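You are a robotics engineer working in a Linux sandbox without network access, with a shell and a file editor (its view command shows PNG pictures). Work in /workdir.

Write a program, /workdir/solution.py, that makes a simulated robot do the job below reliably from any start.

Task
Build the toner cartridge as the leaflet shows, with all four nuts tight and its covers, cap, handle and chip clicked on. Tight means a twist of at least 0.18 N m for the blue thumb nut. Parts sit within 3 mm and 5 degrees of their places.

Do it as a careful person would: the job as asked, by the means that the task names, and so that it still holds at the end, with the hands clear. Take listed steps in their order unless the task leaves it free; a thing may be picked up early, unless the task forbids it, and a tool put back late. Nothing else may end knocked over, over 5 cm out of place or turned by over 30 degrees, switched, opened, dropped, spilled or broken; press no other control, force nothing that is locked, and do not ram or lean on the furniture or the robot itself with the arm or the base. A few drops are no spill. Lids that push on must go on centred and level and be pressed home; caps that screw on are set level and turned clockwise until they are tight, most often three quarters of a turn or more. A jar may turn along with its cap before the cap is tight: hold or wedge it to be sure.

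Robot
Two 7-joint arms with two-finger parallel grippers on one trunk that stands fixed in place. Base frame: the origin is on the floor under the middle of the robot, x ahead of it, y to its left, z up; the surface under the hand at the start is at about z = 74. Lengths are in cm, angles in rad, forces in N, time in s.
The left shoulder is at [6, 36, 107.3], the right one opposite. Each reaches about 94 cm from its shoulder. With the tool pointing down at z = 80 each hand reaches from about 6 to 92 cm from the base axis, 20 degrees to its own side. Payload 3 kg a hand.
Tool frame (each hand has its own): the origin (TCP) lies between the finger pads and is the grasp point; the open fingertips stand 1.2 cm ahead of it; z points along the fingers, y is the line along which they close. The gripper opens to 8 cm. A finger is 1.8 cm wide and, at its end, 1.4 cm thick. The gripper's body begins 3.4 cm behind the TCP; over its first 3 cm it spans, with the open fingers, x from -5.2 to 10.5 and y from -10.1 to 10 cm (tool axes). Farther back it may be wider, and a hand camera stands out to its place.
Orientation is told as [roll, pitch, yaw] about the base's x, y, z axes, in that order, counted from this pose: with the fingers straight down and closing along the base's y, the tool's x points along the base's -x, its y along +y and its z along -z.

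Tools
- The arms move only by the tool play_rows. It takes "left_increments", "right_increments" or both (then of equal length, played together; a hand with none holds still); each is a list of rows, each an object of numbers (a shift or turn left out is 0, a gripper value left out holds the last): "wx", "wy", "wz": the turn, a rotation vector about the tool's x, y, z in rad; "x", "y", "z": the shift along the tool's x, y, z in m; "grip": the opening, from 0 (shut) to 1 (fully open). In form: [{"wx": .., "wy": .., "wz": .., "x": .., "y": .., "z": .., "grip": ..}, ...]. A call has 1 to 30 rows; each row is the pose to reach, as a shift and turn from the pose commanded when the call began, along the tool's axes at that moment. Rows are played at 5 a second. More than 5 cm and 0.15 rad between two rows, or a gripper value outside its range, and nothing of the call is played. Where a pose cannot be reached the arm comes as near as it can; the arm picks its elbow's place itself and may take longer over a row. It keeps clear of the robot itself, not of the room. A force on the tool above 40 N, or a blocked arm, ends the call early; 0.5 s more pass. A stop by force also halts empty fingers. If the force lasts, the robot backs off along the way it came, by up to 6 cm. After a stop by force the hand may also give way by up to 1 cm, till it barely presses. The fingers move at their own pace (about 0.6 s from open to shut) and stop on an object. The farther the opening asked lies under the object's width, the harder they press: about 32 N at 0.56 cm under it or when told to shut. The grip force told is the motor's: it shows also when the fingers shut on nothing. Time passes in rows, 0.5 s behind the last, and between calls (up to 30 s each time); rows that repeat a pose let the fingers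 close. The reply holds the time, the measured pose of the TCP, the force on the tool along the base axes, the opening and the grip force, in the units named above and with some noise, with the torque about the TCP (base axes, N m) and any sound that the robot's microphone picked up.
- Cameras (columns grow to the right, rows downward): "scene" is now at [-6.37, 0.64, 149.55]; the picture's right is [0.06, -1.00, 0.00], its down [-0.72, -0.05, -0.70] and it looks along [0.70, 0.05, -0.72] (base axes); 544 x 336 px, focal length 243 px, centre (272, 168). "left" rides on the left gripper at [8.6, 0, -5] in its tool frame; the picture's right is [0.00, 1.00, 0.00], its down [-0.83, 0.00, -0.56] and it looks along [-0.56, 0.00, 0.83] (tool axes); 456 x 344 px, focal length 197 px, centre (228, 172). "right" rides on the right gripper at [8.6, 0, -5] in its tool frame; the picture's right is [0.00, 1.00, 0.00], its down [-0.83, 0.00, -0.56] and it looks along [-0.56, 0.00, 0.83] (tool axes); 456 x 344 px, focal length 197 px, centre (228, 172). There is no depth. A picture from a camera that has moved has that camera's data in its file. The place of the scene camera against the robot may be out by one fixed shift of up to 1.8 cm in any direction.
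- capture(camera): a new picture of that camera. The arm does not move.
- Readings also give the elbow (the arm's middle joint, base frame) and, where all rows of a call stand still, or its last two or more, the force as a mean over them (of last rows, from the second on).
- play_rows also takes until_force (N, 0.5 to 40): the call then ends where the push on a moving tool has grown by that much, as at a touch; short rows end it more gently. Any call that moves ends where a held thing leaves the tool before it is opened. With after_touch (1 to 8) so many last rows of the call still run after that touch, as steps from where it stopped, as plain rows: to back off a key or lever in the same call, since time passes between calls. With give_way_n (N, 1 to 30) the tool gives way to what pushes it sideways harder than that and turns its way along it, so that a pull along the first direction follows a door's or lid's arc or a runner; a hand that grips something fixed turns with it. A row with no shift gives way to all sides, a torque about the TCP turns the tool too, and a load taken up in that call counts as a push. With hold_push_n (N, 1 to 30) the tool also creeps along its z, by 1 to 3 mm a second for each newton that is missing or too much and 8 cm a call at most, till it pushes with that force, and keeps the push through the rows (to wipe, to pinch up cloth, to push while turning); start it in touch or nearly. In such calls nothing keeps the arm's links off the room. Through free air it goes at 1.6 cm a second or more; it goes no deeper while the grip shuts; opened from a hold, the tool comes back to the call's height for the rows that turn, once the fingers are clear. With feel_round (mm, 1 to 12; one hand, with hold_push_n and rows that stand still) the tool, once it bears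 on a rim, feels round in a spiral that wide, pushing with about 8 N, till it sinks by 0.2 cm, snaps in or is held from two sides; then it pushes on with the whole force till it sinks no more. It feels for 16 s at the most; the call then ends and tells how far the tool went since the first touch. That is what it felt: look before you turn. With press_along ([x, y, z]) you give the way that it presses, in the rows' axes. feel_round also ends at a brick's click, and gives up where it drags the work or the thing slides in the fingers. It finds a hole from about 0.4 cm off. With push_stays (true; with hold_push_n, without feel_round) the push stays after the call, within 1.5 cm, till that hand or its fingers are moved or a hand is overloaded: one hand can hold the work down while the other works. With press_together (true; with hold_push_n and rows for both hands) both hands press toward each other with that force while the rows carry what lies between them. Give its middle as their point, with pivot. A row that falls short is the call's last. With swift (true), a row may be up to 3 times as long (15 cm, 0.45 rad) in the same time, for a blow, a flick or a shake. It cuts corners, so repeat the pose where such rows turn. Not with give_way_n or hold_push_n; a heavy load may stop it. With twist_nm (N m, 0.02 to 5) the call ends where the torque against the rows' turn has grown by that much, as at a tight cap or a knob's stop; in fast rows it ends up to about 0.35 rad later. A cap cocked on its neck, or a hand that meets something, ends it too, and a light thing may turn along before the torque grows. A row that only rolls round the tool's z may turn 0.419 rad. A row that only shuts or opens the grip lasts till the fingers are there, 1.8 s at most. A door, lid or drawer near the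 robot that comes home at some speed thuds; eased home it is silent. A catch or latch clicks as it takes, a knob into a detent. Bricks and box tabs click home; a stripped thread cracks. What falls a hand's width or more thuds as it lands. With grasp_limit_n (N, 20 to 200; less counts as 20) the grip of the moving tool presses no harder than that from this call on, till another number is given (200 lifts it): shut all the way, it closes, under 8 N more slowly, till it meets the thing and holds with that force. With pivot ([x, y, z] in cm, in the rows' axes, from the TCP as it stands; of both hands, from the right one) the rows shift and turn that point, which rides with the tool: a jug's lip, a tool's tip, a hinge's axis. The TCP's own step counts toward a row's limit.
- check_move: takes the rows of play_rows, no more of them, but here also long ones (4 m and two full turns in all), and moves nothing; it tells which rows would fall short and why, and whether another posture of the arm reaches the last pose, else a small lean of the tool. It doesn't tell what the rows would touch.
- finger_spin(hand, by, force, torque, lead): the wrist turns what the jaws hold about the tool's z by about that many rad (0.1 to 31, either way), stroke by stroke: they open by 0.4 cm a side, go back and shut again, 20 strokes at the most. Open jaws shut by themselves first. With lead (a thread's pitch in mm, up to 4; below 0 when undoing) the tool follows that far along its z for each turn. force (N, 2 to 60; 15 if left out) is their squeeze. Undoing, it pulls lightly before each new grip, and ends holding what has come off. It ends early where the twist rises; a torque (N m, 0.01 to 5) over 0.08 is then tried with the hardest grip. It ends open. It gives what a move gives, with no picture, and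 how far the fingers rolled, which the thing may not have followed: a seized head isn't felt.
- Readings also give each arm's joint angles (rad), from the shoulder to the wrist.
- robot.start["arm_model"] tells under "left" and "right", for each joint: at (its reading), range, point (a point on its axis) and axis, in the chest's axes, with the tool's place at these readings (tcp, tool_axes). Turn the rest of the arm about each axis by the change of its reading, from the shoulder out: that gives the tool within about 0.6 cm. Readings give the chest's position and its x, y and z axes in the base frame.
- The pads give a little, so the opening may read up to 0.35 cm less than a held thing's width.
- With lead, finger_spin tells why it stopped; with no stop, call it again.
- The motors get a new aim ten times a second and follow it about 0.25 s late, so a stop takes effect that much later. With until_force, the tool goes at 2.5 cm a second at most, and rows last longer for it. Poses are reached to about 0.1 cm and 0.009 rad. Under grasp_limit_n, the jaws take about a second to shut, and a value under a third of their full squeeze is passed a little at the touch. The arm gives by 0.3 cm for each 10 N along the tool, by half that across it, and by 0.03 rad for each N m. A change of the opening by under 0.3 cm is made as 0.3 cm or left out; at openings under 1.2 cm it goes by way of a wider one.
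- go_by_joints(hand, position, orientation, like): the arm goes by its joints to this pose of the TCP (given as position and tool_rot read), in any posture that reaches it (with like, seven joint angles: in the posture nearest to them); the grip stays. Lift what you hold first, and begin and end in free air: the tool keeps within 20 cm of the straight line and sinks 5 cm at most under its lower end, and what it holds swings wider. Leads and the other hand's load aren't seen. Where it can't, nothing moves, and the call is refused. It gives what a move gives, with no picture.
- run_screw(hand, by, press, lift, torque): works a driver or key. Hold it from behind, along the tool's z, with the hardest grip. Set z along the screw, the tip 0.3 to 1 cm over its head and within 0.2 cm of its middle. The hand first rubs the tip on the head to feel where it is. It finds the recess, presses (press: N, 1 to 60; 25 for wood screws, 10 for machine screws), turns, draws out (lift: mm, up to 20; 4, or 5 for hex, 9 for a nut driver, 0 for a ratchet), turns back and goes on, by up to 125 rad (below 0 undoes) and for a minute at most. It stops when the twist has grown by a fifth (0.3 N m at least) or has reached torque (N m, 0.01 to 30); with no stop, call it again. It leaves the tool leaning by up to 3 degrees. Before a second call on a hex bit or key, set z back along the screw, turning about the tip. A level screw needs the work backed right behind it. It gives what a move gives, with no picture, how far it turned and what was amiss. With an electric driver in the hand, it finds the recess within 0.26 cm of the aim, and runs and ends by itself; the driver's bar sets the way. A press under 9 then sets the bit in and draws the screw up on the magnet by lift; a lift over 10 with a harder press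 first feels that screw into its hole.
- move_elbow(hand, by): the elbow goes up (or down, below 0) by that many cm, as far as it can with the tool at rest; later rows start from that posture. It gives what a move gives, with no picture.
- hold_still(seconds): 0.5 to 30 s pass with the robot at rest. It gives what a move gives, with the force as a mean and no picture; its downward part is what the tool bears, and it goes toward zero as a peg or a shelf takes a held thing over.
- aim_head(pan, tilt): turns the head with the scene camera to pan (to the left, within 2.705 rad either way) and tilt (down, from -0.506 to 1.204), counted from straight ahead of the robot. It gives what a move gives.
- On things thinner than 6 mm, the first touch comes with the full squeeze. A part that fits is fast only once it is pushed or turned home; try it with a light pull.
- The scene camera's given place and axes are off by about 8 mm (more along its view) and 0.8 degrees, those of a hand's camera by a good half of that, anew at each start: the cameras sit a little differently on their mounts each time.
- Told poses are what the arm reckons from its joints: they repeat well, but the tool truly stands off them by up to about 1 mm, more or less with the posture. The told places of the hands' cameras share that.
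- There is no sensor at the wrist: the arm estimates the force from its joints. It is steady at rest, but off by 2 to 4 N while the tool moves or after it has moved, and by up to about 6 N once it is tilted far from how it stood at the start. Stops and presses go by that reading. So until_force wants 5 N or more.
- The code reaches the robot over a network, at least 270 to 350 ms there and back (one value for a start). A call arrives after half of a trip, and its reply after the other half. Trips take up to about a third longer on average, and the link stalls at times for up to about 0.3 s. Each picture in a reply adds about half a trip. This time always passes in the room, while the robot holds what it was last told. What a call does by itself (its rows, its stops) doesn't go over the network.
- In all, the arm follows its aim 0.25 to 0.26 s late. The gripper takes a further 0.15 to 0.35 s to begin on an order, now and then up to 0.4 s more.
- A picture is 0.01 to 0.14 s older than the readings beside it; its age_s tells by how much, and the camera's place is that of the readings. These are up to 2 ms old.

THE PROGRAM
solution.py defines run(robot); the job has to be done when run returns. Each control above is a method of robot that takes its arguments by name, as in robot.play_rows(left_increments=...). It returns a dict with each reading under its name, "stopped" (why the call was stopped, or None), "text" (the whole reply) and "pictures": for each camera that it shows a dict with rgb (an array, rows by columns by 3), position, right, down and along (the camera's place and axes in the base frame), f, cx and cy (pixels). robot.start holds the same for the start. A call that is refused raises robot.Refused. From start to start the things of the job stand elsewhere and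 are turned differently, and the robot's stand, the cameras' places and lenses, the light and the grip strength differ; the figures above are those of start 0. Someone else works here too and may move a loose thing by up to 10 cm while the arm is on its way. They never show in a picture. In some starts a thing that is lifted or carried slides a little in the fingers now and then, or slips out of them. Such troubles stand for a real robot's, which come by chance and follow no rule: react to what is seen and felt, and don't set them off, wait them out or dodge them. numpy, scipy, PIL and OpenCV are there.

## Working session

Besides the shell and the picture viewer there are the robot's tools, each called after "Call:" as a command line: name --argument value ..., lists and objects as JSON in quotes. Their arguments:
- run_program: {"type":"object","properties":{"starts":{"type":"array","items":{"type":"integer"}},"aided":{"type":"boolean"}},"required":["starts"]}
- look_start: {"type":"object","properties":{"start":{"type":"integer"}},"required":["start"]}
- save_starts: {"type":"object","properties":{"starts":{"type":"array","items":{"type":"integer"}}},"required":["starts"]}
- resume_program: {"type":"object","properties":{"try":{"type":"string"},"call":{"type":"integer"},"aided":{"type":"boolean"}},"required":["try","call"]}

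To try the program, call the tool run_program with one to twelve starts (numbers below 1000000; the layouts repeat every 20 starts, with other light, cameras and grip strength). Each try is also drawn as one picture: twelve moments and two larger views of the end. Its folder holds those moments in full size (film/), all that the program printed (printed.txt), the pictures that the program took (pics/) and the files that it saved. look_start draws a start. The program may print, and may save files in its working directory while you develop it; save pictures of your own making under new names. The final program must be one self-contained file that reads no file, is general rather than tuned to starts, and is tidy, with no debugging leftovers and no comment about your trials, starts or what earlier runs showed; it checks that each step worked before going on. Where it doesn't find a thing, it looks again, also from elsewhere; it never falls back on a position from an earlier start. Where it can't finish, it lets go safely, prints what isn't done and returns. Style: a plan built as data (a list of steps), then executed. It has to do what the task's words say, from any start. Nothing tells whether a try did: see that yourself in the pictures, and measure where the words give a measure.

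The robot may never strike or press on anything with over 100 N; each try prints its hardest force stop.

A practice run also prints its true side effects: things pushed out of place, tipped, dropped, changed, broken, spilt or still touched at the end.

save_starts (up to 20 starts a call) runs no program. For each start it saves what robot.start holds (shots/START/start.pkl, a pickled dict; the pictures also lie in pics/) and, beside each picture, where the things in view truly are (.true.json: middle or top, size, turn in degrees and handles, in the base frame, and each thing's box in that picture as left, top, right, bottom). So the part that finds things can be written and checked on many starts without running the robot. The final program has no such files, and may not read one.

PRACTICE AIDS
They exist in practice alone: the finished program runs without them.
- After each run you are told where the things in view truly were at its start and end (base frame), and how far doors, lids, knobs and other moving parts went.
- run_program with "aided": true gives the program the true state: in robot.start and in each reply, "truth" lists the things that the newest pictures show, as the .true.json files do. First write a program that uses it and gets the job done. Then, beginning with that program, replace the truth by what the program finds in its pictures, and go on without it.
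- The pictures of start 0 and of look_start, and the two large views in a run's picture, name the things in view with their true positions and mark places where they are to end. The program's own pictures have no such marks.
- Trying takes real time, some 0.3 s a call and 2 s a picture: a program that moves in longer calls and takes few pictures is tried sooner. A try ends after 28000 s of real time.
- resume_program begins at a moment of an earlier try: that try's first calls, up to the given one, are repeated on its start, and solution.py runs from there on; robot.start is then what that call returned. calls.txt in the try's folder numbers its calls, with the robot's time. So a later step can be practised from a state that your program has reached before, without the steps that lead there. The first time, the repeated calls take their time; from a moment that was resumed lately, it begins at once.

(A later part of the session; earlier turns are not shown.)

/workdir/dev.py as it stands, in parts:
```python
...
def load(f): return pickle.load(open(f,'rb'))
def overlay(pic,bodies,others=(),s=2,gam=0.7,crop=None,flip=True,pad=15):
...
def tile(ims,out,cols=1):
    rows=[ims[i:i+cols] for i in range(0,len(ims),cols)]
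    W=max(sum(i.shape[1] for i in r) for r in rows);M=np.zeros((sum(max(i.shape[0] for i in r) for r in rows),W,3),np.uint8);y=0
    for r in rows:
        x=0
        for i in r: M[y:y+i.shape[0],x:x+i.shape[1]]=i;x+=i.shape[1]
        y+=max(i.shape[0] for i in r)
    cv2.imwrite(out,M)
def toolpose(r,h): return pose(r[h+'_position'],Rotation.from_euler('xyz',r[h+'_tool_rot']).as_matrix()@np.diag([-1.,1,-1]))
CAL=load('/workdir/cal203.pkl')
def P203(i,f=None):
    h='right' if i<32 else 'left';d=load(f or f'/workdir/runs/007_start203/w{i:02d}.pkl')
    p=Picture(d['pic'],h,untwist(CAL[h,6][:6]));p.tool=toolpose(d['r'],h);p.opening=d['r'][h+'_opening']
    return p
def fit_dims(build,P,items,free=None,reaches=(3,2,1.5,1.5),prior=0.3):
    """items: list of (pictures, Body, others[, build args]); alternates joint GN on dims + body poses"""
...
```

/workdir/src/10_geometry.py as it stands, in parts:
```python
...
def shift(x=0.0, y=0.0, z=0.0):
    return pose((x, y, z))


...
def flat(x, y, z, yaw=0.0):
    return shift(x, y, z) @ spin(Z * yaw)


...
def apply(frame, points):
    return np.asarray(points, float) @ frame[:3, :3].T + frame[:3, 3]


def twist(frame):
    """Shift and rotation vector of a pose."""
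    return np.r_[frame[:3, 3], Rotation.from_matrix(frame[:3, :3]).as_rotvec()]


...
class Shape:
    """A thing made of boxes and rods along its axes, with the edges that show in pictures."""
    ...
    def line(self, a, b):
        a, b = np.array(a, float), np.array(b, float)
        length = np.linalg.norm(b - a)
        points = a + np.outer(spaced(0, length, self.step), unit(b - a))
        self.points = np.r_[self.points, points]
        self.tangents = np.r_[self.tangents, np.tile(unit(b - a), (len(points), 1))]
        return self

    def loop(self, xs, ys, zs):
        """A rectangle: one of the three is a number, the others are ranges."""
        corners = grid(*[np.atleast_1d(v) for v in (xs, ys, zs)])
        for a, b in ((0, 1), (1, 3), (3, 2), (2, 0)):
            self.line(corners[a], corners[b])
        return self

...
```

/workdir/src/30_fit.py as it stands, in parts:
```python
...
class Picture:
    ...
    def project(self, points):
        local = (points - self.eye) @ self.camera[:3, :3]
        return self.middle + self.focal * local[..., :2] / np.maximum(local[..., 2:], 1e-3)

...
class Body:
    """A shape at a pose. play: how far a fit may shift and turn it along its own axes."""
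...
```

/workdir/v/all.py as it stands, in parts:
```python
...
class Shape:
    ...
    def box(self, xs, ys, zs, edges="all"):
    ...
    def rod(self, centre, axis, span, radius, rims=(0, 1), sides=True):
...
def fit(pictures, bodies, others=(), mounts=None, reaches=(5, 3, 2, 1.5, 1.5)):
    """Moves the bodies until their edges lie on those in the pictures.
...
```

View /workdir/v/a.png

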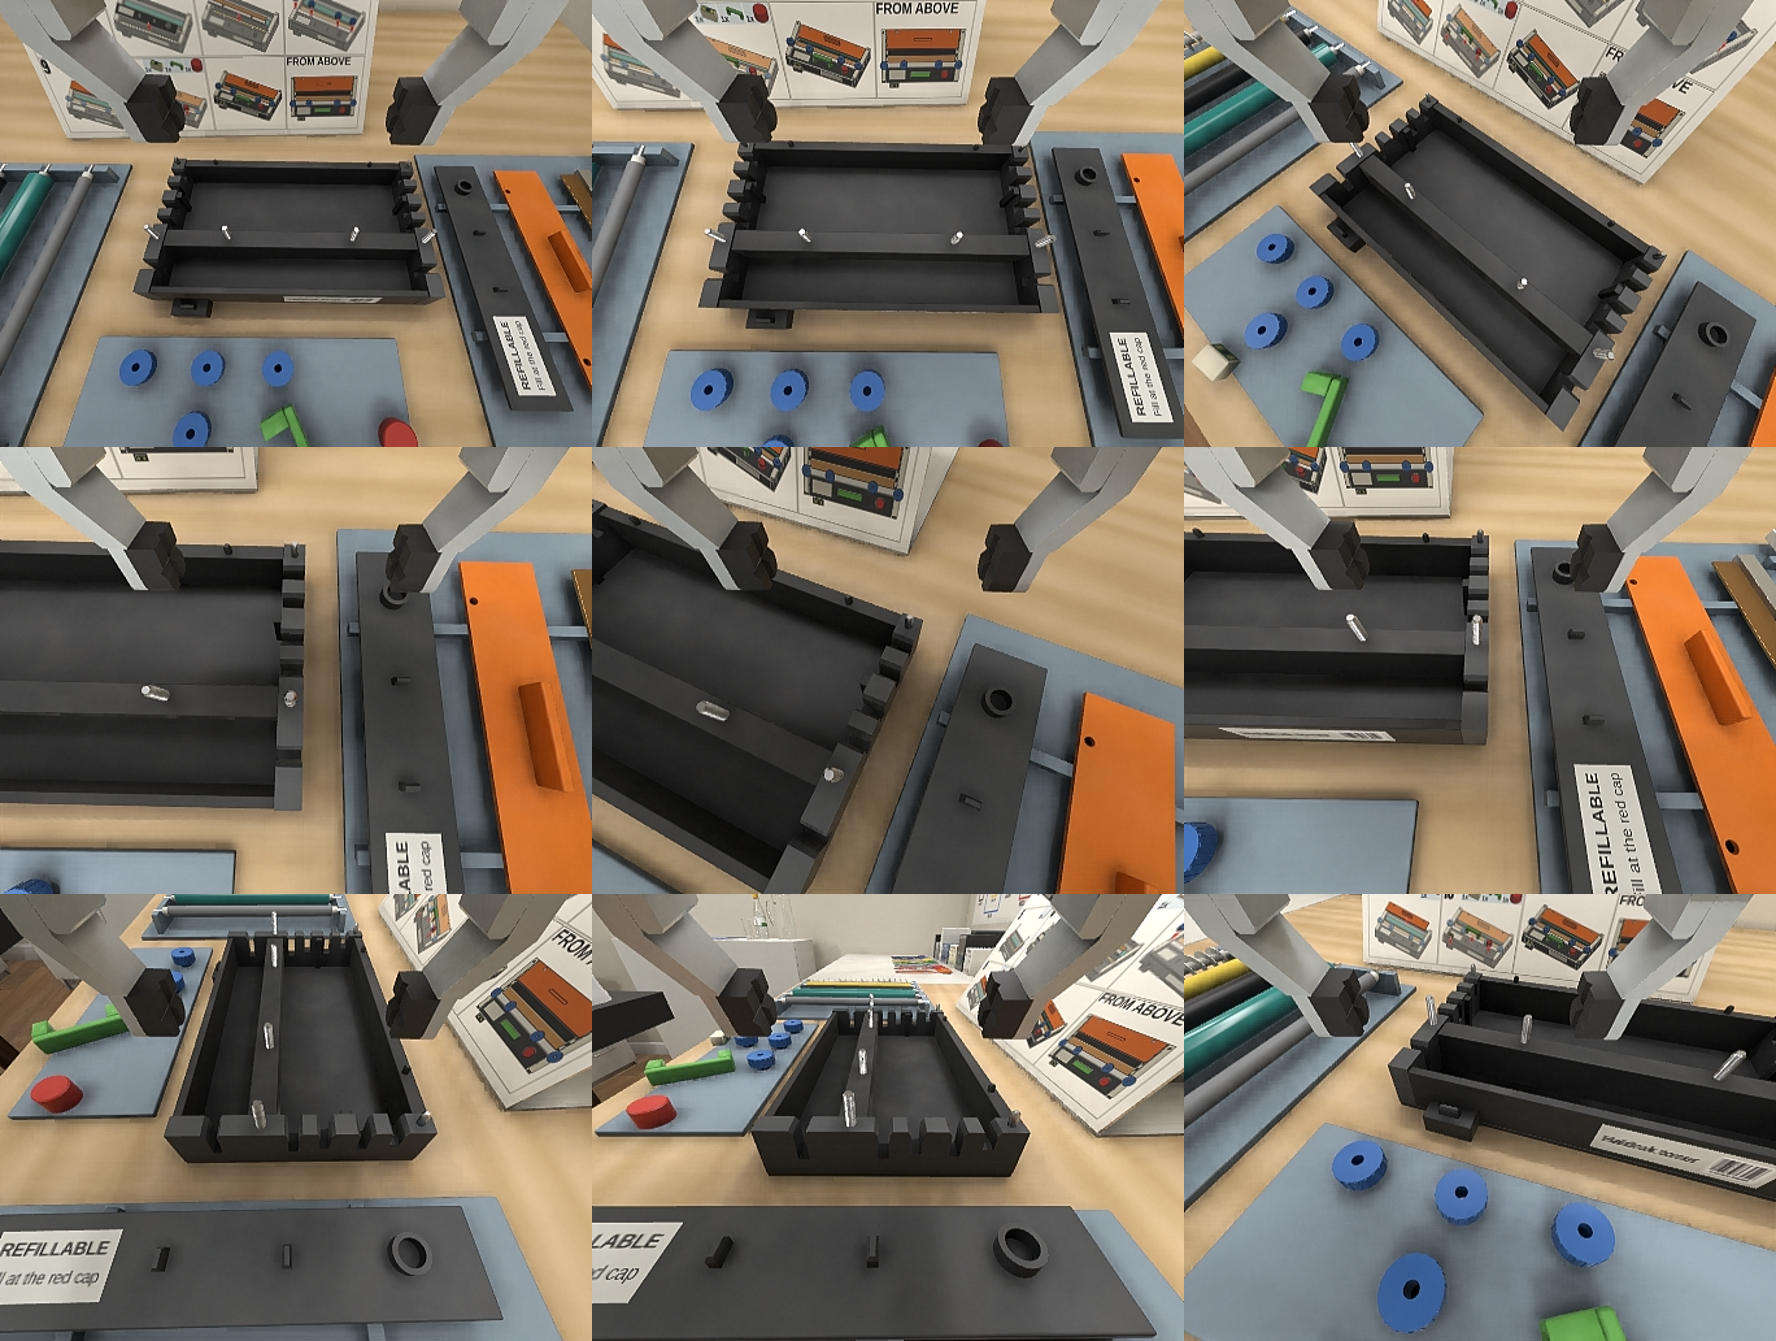

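View /workdir/v/L2.png

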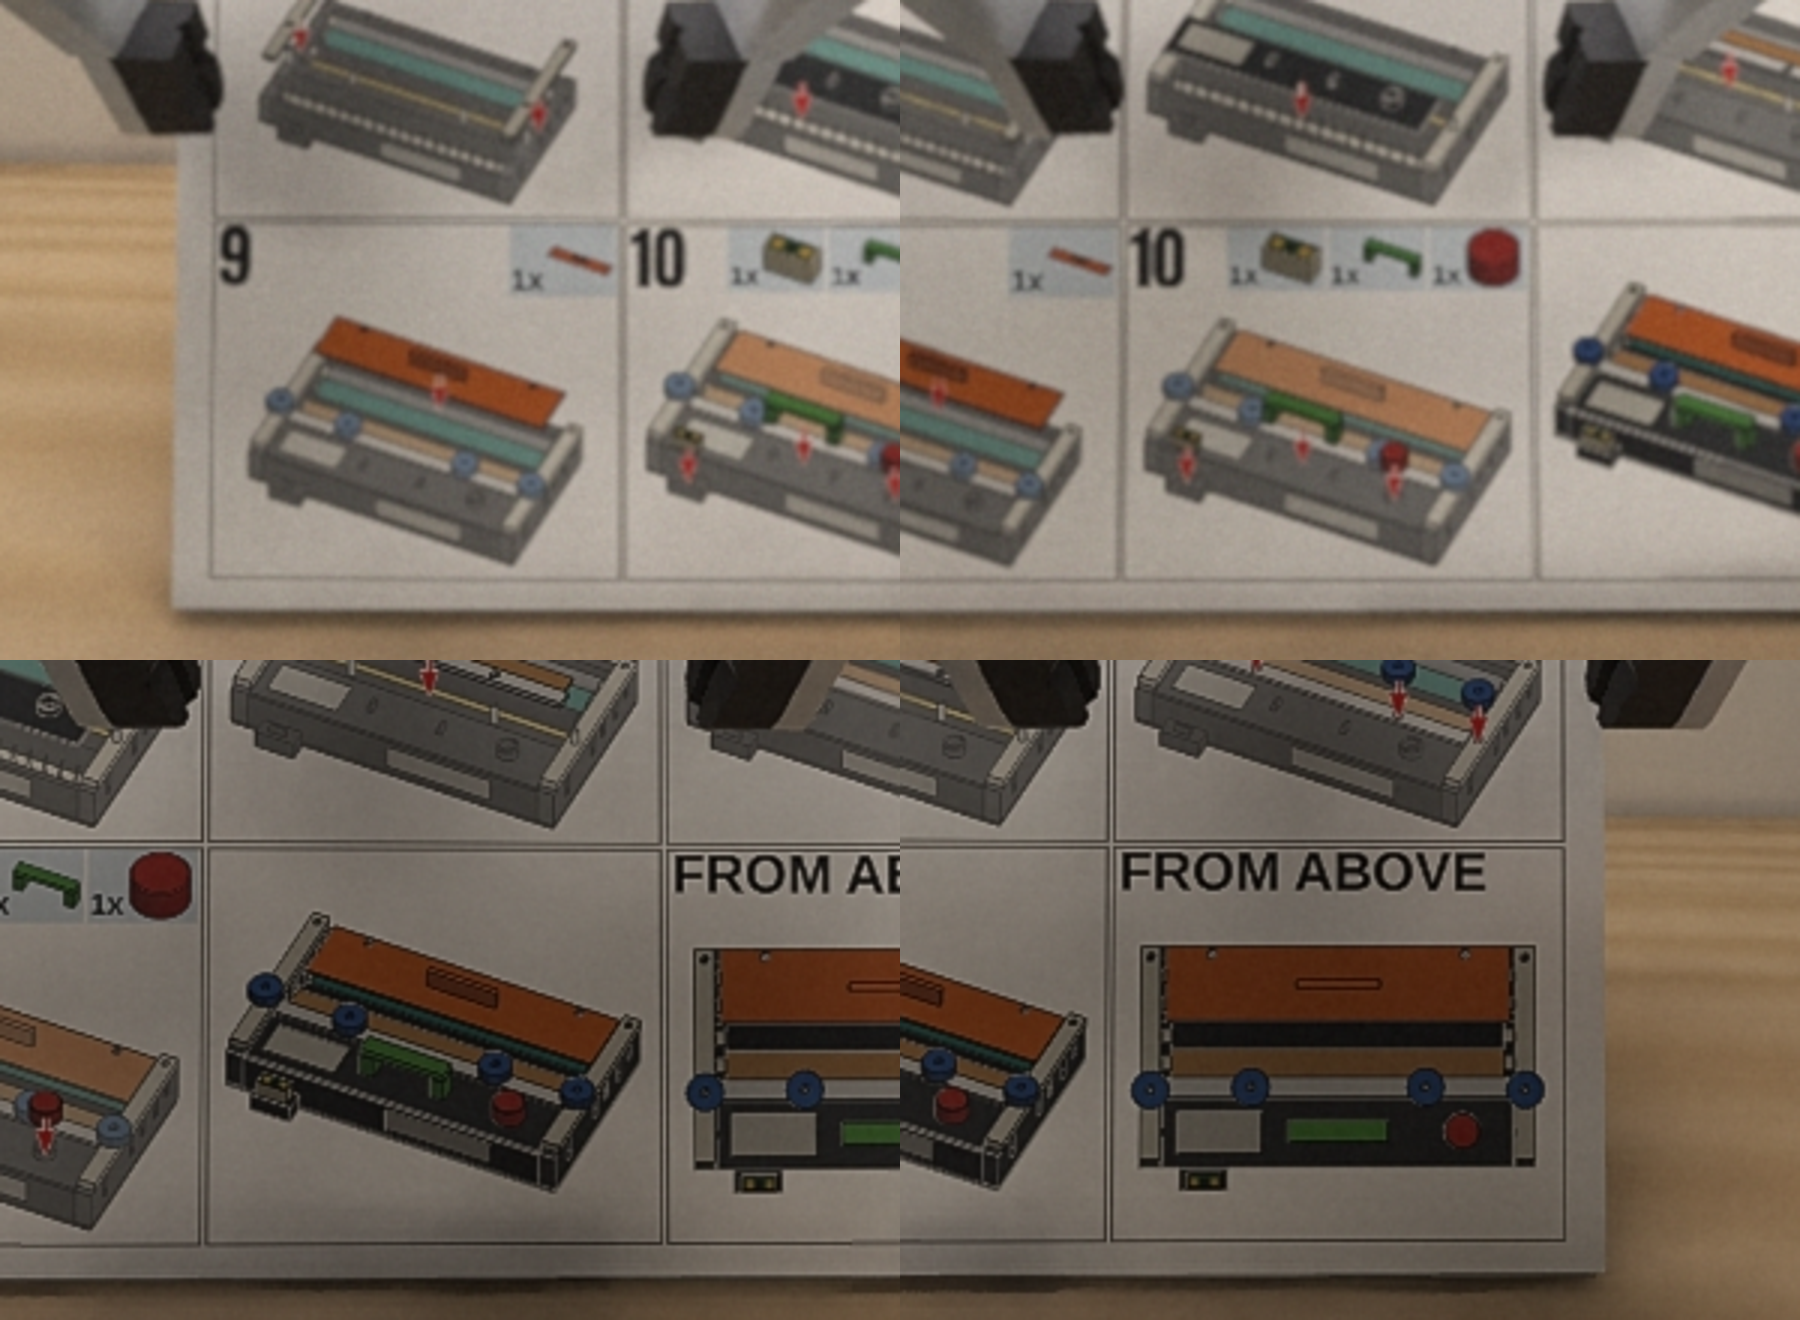

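```bash
cd /workdir; cat dims1.py; python3 - <<'E'
import pickle,numpy as np
np.set_printoptions(precision=4,suppress=True,linewidth=170)
from scipy.spatial.transform import Rotation
for s in [0,1,2,3,4,203]:
    d=pickle.load(open(f'shots/{s}/start.pkl','rb'))
    for h in('left','right'):
        p=d['pictures'][h];R=Rotation.from_euler('xyz',d[h+'_tool_rot']).as_matrix()@np.diag([-1.,1,-1])
        print(s,h,R.T@(np.array(p['position'])-d[h+'_position']),R.T@p['along'],R.T@p['right'],p['f'],p.get('age_s'))
print(pickle.load(open('cal203.pkl','rb')))
print(d.keys(), d['pictures']['left'].keys())
print(d['arm_model']['left'])
E
```

```text
from dev import *
def fingers(P,op):
    s=Shape(0.2)
    for k in(-1,1):
        y=lambda v:k*(op/2+v)
        s.box((-P['w'],P['w']),(y(0),y(P['t'])),(P['z0'],P['z1']),edges=None)
        s.line((P['w'],y(P['p']),P['z0']),(P['w'],y(P['p']),P['z1']))
        s.line((P['w'],y(P['t']),P['z0']),(P['w'],y(P['t']),P['z1']))
        s.line((P['w'],y(0.1),P['z0']),(P['w'],y(P['p']),P['z0']))
        s.line((P['w'],y(0.1),P['z1']),(P['w'],y(P['p']),P['z1']))
    return s
P=dict(w=.9,t=1.4,p=.85,z0=-.8,z1=1.2)
pics=[P203(0,f'runs/008_start203/g{g}.pkl') for g in (1,0.5,0.25,0)]+[P203(40)]
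import g as G
ims=[]
for p in pics[:4:3]+pics[4:]:
    d=dict(position=p.eye,right=p.camera[:3,0],down=p.camera[:3,1],along=p.camera[:3,2],f=p.focal,cx=228,cy=172,rgb=p.rgb.astype(np.uint8))
    ims.append(G.rect(d,apply(p.tool,[.9,0,0]),p.tool[:3,1],-p.tool[:3,2],(-7.5,7.5),(-1.8,3.5),80))
tile(ims,'v/a.png')
0 left [ 8.6  -0.04 -5.1 ] [-0.5639 -0.0012  0.8259] [0.0006 1.     0.0018] 196.6 0.025
0 right [ 8.62  0.01 -5.03] [-0.5629 -0.0014  0.8266] [0.0002 1.     0.0019] 196.6 0.04
1 left [ 8.6601 -0.0529 -5.0899] [-0.5644  0.      0.8255] [0.0002 1.     0.0001] 196.6 0.052
1 right [ 8.63 -0.03 -5.01] [-0.5635 -0.0001  0.8261] [0.0008 1.     0.0007] 196.6 0.032
2 left [ 8.5702  0.03   -5.1129] [-0.5614 -0.0004  0.8276] [-0.0012  1.     -0.0003] 196.6 0.048
2 right [ 8.61    0.0072 -5.0128] [-0.5626 -0.0014  0.8268] [-0.0026  1.     -0.0002] 196.6 0.028
3 left [ 8.2705  0.     -4.7366] [-0.5623  0.0001  0.8269] [0. 1. 0.] 196.6 0.11
3 right [ 8.6     0.0028 -5.04  ] [-0.5631 -0.0006  0.8264] [0.0001 1.     0.0007] 196.6 0.114
4 left [ 8.56    0.0271 -5.09  ] [-0.561  -0.      0.8278] [-0.0015  1.     -0.0009] 196.6 0.014
4 right [ 8.6  -0.03 -5.01] [-0.5603  0.0001  0.8282] [-0.0003  1.     -0.0003] 196.6 0.04
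203 left [ 8.6   0.06 -5.07] [-0.5624 -0.0006  0.8269] [-0.0009  1.      0.0001] 196.6 0.036
203 right [ 8.63 -0.01 -5.02] [-0.5622 -0.0003  0.827 ] [0.     1.     0.0003] 196.6 0.025
{('right', 6): array([-0.4307,  0.1891,  0.1243,  0.0023, -0.0021, -0.0096,  0.    ,  0.    ,  0.    ,  0.    ]), ('right', 7): array([-0.4307,  0.1893,  0.1251,  0.0024, -0.0021, -0.0096, -0.    ,  0.    ,  0.    ,  0.    ]), ('right', 8): array([-0.4302,  0.1897,  0.1239,  0.0024, -0.0022, -0.0096, -0.0001, -0.0002,  0.    ,  0.    ]), ('right', 10): array([-0.4244,  0.1917,  0.1246,  0.0023, -0.0018, -0.0096, -0.0001,  0.0001,  0.1465,  0.0321]), ('left', 6): array([-0.0693,  0.4072,  0.7253, -0.0025, -0.0009, -0.0083,  0.    ,  0.    ,  0.    ,  0.    ]), ('left', 7): array([-0.0691,  0.4143,  0.7584, -0.0022, -0.0009, -0.0084, -0.0017,  0.    ,  0.    ,  0.    ]), ('left', 8): array([-0.0696,  0.4164,  0.7222, -0.002 , -0.0009, -0.0082, -0.0013, -0.002 ,  0.    ,  0.    ]), ('left', 10): array([-0.0758,  0.4121,  0.7157, -0.0019, -0.0012, -0.0081, -0.0011, -0.0022, -0.1247, -0.0485])}
dict_keys(['stopped', 'text', 'clock', 'left_position', 'left_tool_rot', 'left_ft_force', 'left_moment', 'left_opening', 'left_finger_force', 'left_joint angles', 'left_elbow', 'right_position', 'right_tool_rot', 'right_ft_force', 'right_moment', 'right_opening', 'right_finger_force', 'right_joint angles', 'right_elbow', 'chest position', 'chest axes', 'head pan, tilt', 'pictures', 'arm_model']) dict_keys(['position', 'right', 'down', 'along', 'f', 'cx', 'cy', 'age_s', 'rgb'])
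{'at': [0.09983, -0.30631, 0.16127, 2.33787, 0.05411, 1.10706, 0.22899], 'range': [[-2.86234, 2.86234], [-1.72788, 1.72788], [-2.86234, 2.86234], [0.10472, 3.03687], [-2.86234, 2.86234], [-0.57596, 3.12414], [-3.64774, 2.07694]], 'point': [[6.0, 36.0, 0.0], [6.0, 36.0, 0.0], [-3.48, 36.95, 30.13], [4.11, 34.86, 32.58], [41.04, 25.78, 22.77], [41.04, 25.78, 22.77], [49.61, 23.78, 12.07]], 'axis': [[0.0, 0.0, -1.0], [0.0996, 0.995, 0.0], [0.3, -0.03, -0.9535], [0.2506, 0.9669, 0.0484], [-0.8709, 0.2033, 0.4474], [0.2274, 0.9738, 0.0001], [0.0001, -0.0001, 1.0]], 'slides': [False, False, False, False, False, False, False], 'tcp': [49.61, 23.78, 2.07], 'tool_axes': [[-1.0, 0.0003, 0.0001], [0.0003, 1.0, 0.0001], [-0.0001, 0.0001, -1.0]]}
```

```bash
cd /workdir; head -c 1500 runs/007_start203/printed.txt; echo; head -c 1500 runs/008_start203/printed.txt; echo; head -c 1500 runs/005_start3/printed.txt; cat runs/005_start3/solution.py | tail -30; ls runs/005_start3 runs/005_start3/pics
```

```text
0 [-0.05 -0.09 -0.08] [0.004 0.002 0.001] 1.6 [1.2, -0.7, 0.5]
0 [0.08 0.06 0.07] [-0.001  0.002  0.003] 2.6 [1.3, 0.0, -0.3]
0 [-0.05 -0.04  0.  ] [-0.    -0.006 -0.006] 3.6 [1.0, 0.1, 0.3]
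0 [-0.05  0.    0.02] [-0.001  0.004  0.006] 4.6 [0.6, 0.2, 0.4]
0 [0.07 0.01 0.04] [-0.002 -0.005 -0.004] 5.6 [0.0, 0.6, 0.8]
1 [-0.08  0.07 -0.04] [-0.004  0.003  0.004] 8.0 [0.3, -0.1, 0.7]
1 [ 0.04 -0.02 -0.07] [0.006 0.003 0.002] 9.1 [0.2, 1.2, 0.4]
1 [ 0.04 -0.05  0.01] [-0.002 -0.007 -0.009] 10.1 [0.6, 0.7, -0.5]
1 [-0.06  0.06  0.03] [-0.003  0.004 -0.   ] 11.1 [0.2, 0.8, 0.3]
1 [ 0.04 -0.06  0.03] [-0.003  0.004 -0.   ] 12.1 [-0.6, 0.8, -0.7]
2 [-0.16  0.14  0.13] [ 0.    -0.002  0.007] 15.4 [0.1, 0.0, 1.2]
2 [-0.01 -0.06 -0.13] [ 0.001 -0.002  0.002] 16.4 [1.2, 0.7, -0.4]
2 [ 0.   -0.01  0.07] [ 0.001 -0.002  0.002] 17.4 [1.2, 0.6, -0.5]
2 [ 0.    0.06 -0.03] [ 0.002 -0.002 -0.007] 18.5 [1.0, 0.7, -0.7]
2 [ 0.06 -0.02  0.05] [0.002 0.007 0.002] 19.5 [0.2, 0.6, -0.2]
1 7.99 0.0 25.6
0.5 4.01 0.0 27.8
0.25 1.99 0.0 30.1
0 0.0 34.2 32.5
pitch 0 [ 60.02 -49.93  75.24] [0.0, 0.0, -0.002] stopped in row 20 (right hand): the force on the tool changed by as much as was asked; the commanded pose now lies on the row's line, as far along as the tool got [0.4, 0.0, 1.5] [0.02, 0.14, 0.26] 39.1
pitch 0.6 [ 52.07 -50.    75.53] [0.007, 0.602, 0.0] stopped in row 19 (right hand): the force on the tool changed by as much as was asked; the commanded pose now lies on the row's line, as far along 
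left at [ 50.01  45.01 105.99] [-0.004 -0.002  0.   ] err [ 0.01  0.01 -0.01] F [-0.9, -0.2, -1.3] q [-0.068, -0.284, -0.129, 2.409, -0.038, 1.014, -0.171] pics []
right at [52.54 -3.2  84.32] [-0.     0.352  0.004] err [-0.02  0.   -0.03] F [0.5, -0.4, -0.6] q [0.375, 0.548, 0.202, 1.895, 0.094, 1.011, 0.501] pics []
right at [ 49.83 -35.02 106.04] [0.002 0.    0.   ] err [-0.17 -0.02  0.04] F [1.2, 0.8, 0.1] q [0.073, -0.316, -0.049, 2.44, -0.016, 1.018, 0.035] pics []
left at [52.52 12.81 84.3 ] [0.004 0.351 0.001] err [-0.04  0.01 -0.05] F [-0.3, 0.1, 1.9] q [0.248, 0.436, 0.18, 2.075, 0.077, 0.96, 0.37] pics []
            if grip is not None: row['grip']=grip
            out.append(row)
        return out
    def move(s,h,p,R,grip=None,v=4.0,w=0.13,**kw):
        while True:
            rows=s.rows(h,p,R,grip,v,w)
            s.last=s.r.play_rows(**{h+'_increments':rows[:30]},**kw)
            if s.last['stopped']: print('STOP',s.last['stopped'])
            if len(rows)<=30 or s.last['stopped']: break
        p1,R1=s.pose(h)
        print(h,'at',p1,np.round(R2rpy(R1),3),'err',np.round(p1-p,2),'F',s.last[h+'_ft_force'],'q',s.last[h+'_joint angles'],'pics',list(s.last.get('pictures',{})))
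        return s.last
    def snap(s,cam,name):
        r=s.r.capture(camera=cam)
        pic=r['pictures'][cam]
        pickle.dump({'pic':pic,'truth':r.get('truth'),'r':{k:v for k,v in r.items() if k not in('pictures','truth')}},open(f'{name}.pkl','wb'))
        cv2.imwrite(f'{name}.png',pic['rgb'][::-1,::-1,::-1] if cam!='scene' else pic['rgb'][:,:,::-1])
        return pic
    def look(s,h,campos,rpy,name,**kw):
        R=rpy2R(rpy)
        s.move(h,np.array(campos)-R@CAM,R,**kw)
        return s.snap(h,name)
def run(robot):
    b=B(robot)
    T={t['name']:t for t in robot.start['truth']}
    H=np.array(T['cartridge housing']['centre'])
    b.move('left',[50,45,106],rpy2R([0,0,0]))
    b.look('right',[H[0]-24,H[1]-8,92],[0,0.35,0],'s0')
    b.move('right',[50,-35,106],rpy2R([0,0,0]))
    b.look('left',[H[0]-24,H[1]+8,92],[0,0.35,0],'s1')
runs/005_start3:
calls.txt
film
film.png
pics
printed.txt
s0.pkl
s0.png
s1.pkl
s1.png
solution.py

runs/005_start3/pics:
000_left.json
000_left.png
000_right.json
000_right.png
000_scene.json
000_scene.png
003_right.json
003_right.png
007_left.json
007_left.png
```

```bash
cd /workdir; python3 - <<'E'
import pickle,numpy as np
np.set_printoptions(precision=4,suppress=True,linewidth=170)
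from scipy.spatial.transform import Rotation
for f,pos,rot in (('s0',[52.54,-3.2,84.32],[0,.352,.004]),('s1',[52.52,12.81,84.3],[.004,.351,.001])):
    p=pickle.load(open(f'runs/005_start3/{f}.pkl','rb'))['pic'];R=Rotation.from_euler('xyz',rot).as_matrix()@np.diag([-1.,1,-1])
    print(R.T@(np.array(p['position'])-pos),R.T@p['along'],R.T@p['right'],p['age_s'])
E
sed -i "s/p.tool=toolpose(d\['r'\],h);p.opening=d\['r'\]\[h+'_opening'\]/p.tool=p.told@inverse(MOUNT0)/" dev.py
sed -i "s/^CAL=load/MOUNT0=pose((8.6,0,-5),np.array([[0,1,0],[-.8269,0,-.5624],[-.5624,0,.8269]]).T)\nCAL=load/" dev.py; python3 dims1.py
```

```text
[ 8.6086  0.0054 -5.0198] [-0.5632  0.0011  0.8263] [-0.0016  1.     -0.0024] 0.098
[ 8.3107  0.0152 -4.7522] [-0.5649 -0.0026  0.8251] [-0.0006  1.      0.0028] 0.097
```

View /workdir/v/a.png

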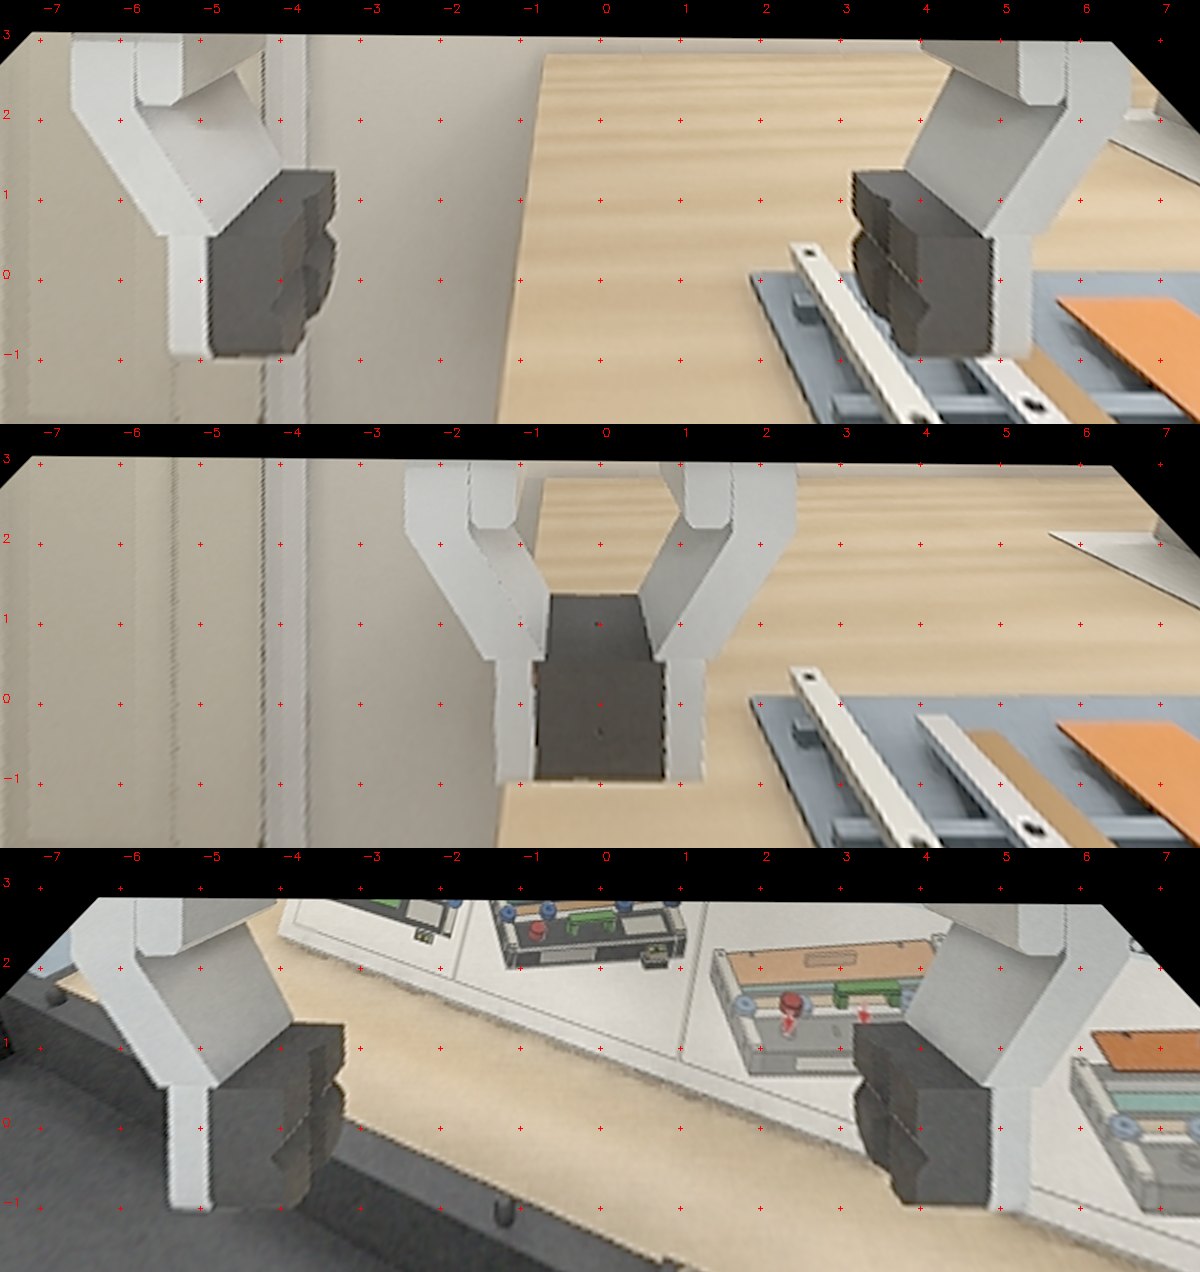

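```bash
cd /workdir; cat > dims2.py <<'E'
from dev import *
def housing(P):
    s=Shape(0.4);H=P['H'];yi,yo=P['yi'],P['yo']
    slots=[(P[f's{i}'],P[f'b{i}']) for i in range(5)];w=P['w'];c=P['c']
    s.box((-P['L'],P['L']),(-yo,yo),(0,0.3),edges=None)
    s.loop((-P['L'],P['L']),(-yo,yo),P['z0'])
    s.box((P['f0'],P['f1']),(-yi,yi),(0,P['Hf']),edges='top')
    s.box((P['m0'],P['m1']),(-yi,yi),(0,P['Hm']),edges='top')
    s.box((P['r0'],P['r1']),(-yi,yi),(0,P['Hr']),edges='top')
    for k in(-1,1):
        ys=(k*yi,k*yo)
        cuts=[-P['L']]+[v for x,b in slots for v in (x-w,x+w)]+[P['L']]
        for j,(a,b) in enumerate(zip(cuts[::2],cuts[1::2])):
            s.box((a,b),ys,(0,H-c),edges=None)
            s.box((a+c*(j>0),b-c*(j<5)),ys,(0,H),edges='top')
            for x in (a,b): s.line((x,k*yo,2.4),(x,k*yo,H-c))
        for x,b in slots:
            s.box((x-w,x+w),ys,(0,b),edges=None);s.line((x-w,k*yo,b),(x+w,k*yo,b))
        for x in(-P['L'],P['L']): s.line((x,k*yo,0),(x,k*yo,2.4))
        for y in(P['y1'],P['y2']): s.rod((P['xs'],k*y,0),2,(H,P['zs']),P['rs'],rims=(1,))
        s.rod((P['xp'],k*P['y2'],0),2,(H,P['zp']),P['rp'],rims=(1,))
        s.rod((P['xg'],k*P['yg'],0),2,(P['Hr'],P['zg']),P['rg'],rims=(1,))
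    s.box((P['sx'],P['f0']),(P['sy0'],P['sy1']),(0,P['sz']))
    s.box((P['tx0'],P['tx1']),(P['ty0'],P['ty1']),(P['sz'],P['tz']))
    return s
P=dict(H=4,yi=12.6,yo=14,L=7.75,z0=0.,f0=-7.7,f1=-7.1,Hf=4,m0=-3.15,m1=-1.45,Hm=4,r0=6.55,r1=7.45,Hr=4,w=.33,c=.2,
 s0=-5.25,s1=-.45,s2=1.45,s3=3.8,s4=5.75,b0=1.75,b1=1.75,b2=2.15,b3=1.95,b4=2.45,y1=6.2,y2=13.3,xs=-2.35,zs=5.9,rs=.3,xp=7.05,zp=4.7,rp=.25,xg=7.05,yg=9,zg=4.5,rg=.25,
 sx=-9.4,sy0=7.6,sy1=10.4,sz=1.2,tx0=-8.7,tx1=-8.4,ty0=8.4,ty1=9.6,tz=1.9)
if __name__=='__main__':
    pics=[P203(i) for i in list(range(17))+list(range(32,49))]
    T=load('runs/007_start203/w00.pkl')['truth'];print([t for t in T if 'housing' in t['name']])
    t=[t for t in T if 'housing' in t['name']][0]
    F=flat(*t['centre'][:2],74,np.radians(t['yaw']+90) if 'yaw' in t else 0)@shift(0.75)
    b=Body(housing(P),F,(1,1,1e-4,1e-4,1e-4,.1))
    t0=time.time();fit(pics,[b],reaches=(8,5,3));print(time.time()-t0,b.match,twist(b.frame))
    P=fit_dims(housing,P,[(pics,b,[])],reaches=(4,3,2,2,1.5,1.5))
    print(twist(b.frame));pickle.dump((P,b.frame),open('v/housing.pkl','wb'))
    tile([overlay(pics[i],[b],s=2.5,crop='auto') for i in (1,11,16,30)],'v/a.png',2)
E
python3 dims2.py
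```

```text
[{'name': 'cartridge housing', 'centre': [70.2, 4.8, 76.9], 'size': [28.0, 17.3, 5.9], 'yaw': -90.0, 'tilt': 0, 'foot_top_z': [74.0, 79.9], 'handles': [[63.5, 4.9, 77.0]]}]
0.92679762840271 0.42694018873593553 [70.982  4.808 74.    -0.    -0.    -0.009]
H=3.783 yi=12.596 yo=14.002 L=7.843 z0=0.084 f0=-7.833 f1=-7.275 Hf=3.550 m0=-3.230 m1=-1.490 Hm=3.547 r0=6.877 r1=7.841 Hr=3.529 w=0.344 c=0.183 s0=-5.245 s1=-0.437 s2=1.463 s3=3.815 s4=5.764 b0=1.589(±0.03) b1=1.670(±0.04) b2=2.066(±0.05) b3=1.904(±0.05) b4=2.456(±0.05) y1=6.191 y2=13.322 xs=-2.285 zs=5.845 rs=0.194 xp=7.116 zp=4.683 rp=0.153 xg=7.290 yg=8.981 zg=4.183 rg=0.144 sx=-9.428 sy0=7.845 sy1=10.352 sz=1.538 tx0=-8.646 tx1=-8.643 ty0=8.812 ty1=9.591(±0.04) tz=2.025(±0.04) | med 0.203
[71.028  4.809 74.    -0.    -0.    -0.009]
```

View /workdir/v/a.png

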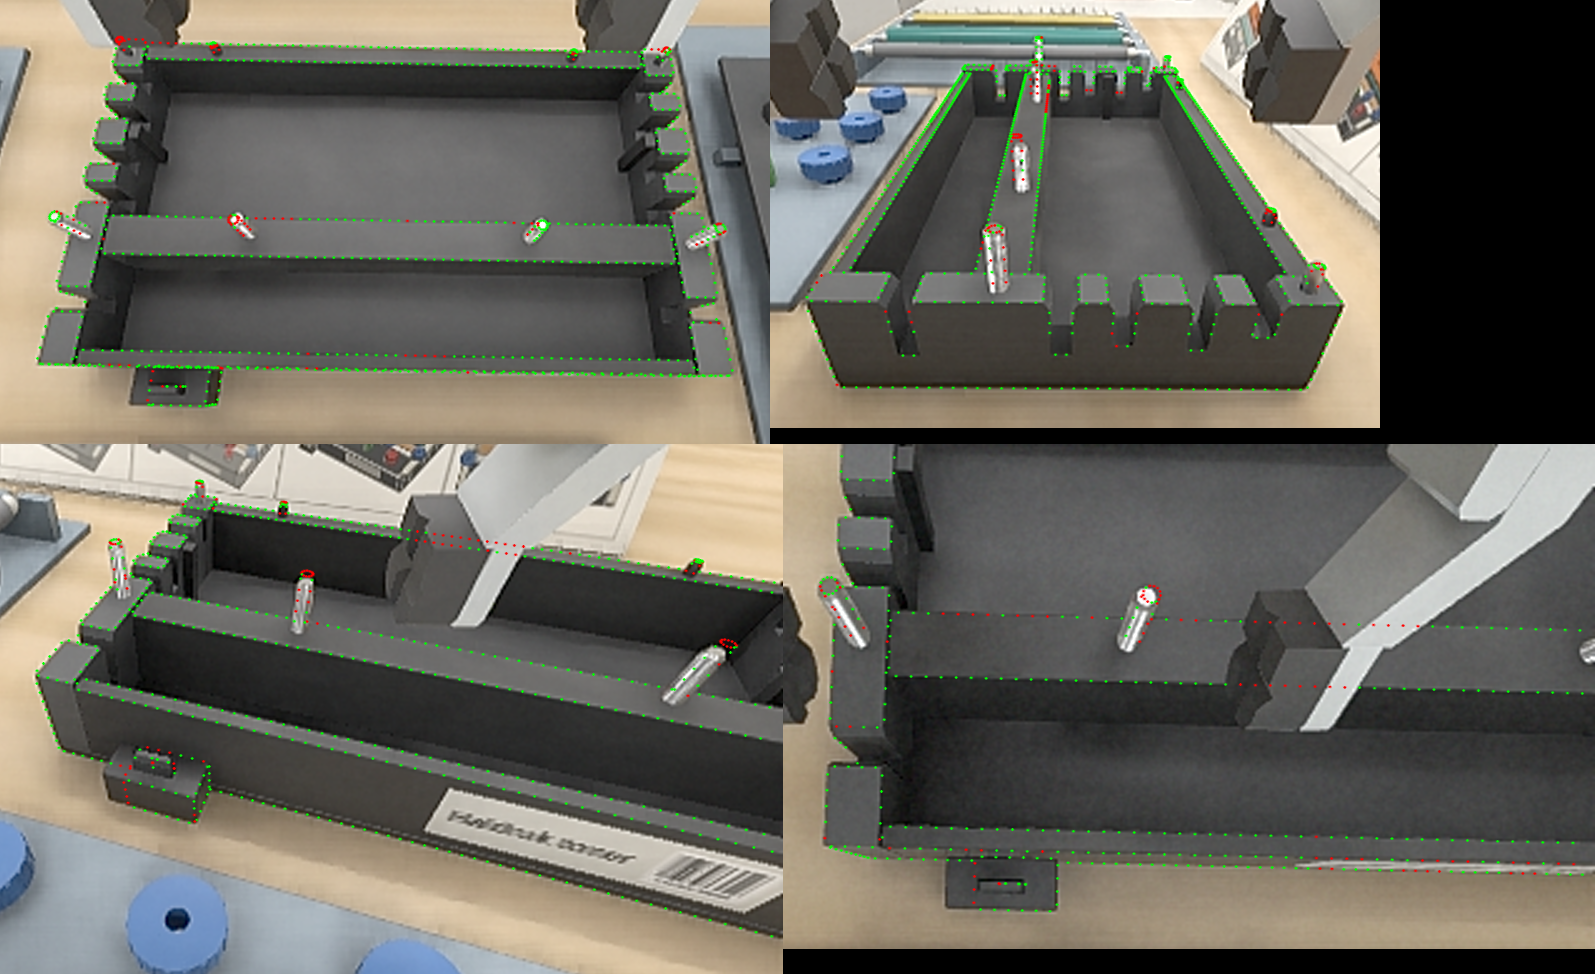

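```bash
cd /workdir; cat >> dev.py <<'E'
def rect(p,F,o,ex,ey,xr,yr,s=60,gam=0.6,gr=0.5,gain=1):
    a=xr[0]+(np.arange(int((xr[1]-xr[0])*s))+.5)/s;b=yr[1]-(np.arange(int((yr[1]-yr[0])*s))+.5)/s
    Q=apply(F,np.array(o,float)+a[None,:,None]*np.array(ex,float)+b[:,None,None]*np.array(ey,float))
    uv=(p.project(Q)-0.5).astype(np.float32)
    im=cv2.remap(p.rgb,uv[...,0],uv[...,1],cv2.INTER_CUBIC)
    im=np.clip(255*gain*(np.maximum(im,0)/255.)**gam,0,255).astype(np.uint8)[:,:,::-1].copy()
    if gr:
      for x in np.arange(np.ceil(xr[0]/gr)*gr,xr[1],gr):
        u=int(round((x-xr[0])*s))
        if x==int(x):cv2.putText(im,f'{x:g}',(u+2,12),0,0.4,(0,0,255),1)
        for y in np.arange(np.ceil(yr[0]/gr)*gr,yr[1],gr):
            v=int(round((yr[1]-y)*s));cv2.drawMarker(im,(u,v),(0,0,255),cv2.MARKER_CROSS,5 if x==int(x) and y==int(y) else 2,1)
      for y in np.arange(np.ceil(yr[0]),yr[1],1):
        v=int(round((yr[1]-y)*s));cv2.putText(im,f'{y:g}',(2,v-2),0,0.4,(0,0,255),1)
    return im
E
python3 - <<'E'
from dev import *
P,F=load('v/housing.pkl')
ims=[rect(P203(11),F,(0,-13.3,0),X,Z,(-4,0),(3,6.5),100),rect(P203(11),F,(0,-13.3,0),X,Z,(5,9),(2,5.5),100),rect(P203(11),F,(0,-9,0),X,Z,(5,9),(2,5.5),100,gain=1.5),rect(P203(11),F,(0,-6.2,0),X,Z,(-4,0),(3,6.5),100),
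rect(P203(45),F,(0,0,1.5),-Y,X,(-11.5,-7),(-10.5,-7),90,gain=1.5),rect(P203(45),F,(0,0,2.05),-Y,X,(-11.5,-7),(-10.5,-7),90,gain=1.5),rect(P203(46),F,(-9.43,0,0),-Y,Z,(-11.5,-7),(-.5,3),90,gain=1.5),rect(P203(46),F,(-8.8,0,0),-Y,Z,(-11.5,-7),(-.5,3),90,gain=1.5),
rect(P203(12),F,(0,0,3.8),X,Y,(-9,9),(-15,-10),45,gain=1.5),rect(P203(43),F,(0,0,3.8),X,Y,(-9,9),(10,15),45,gain=1.5)]
tile([np.hstack(ims[:4]),np.hstack(ims[4:8]),np.hstack(ims[8:])],'v/a.png')
E
```

```text
(no output)
```

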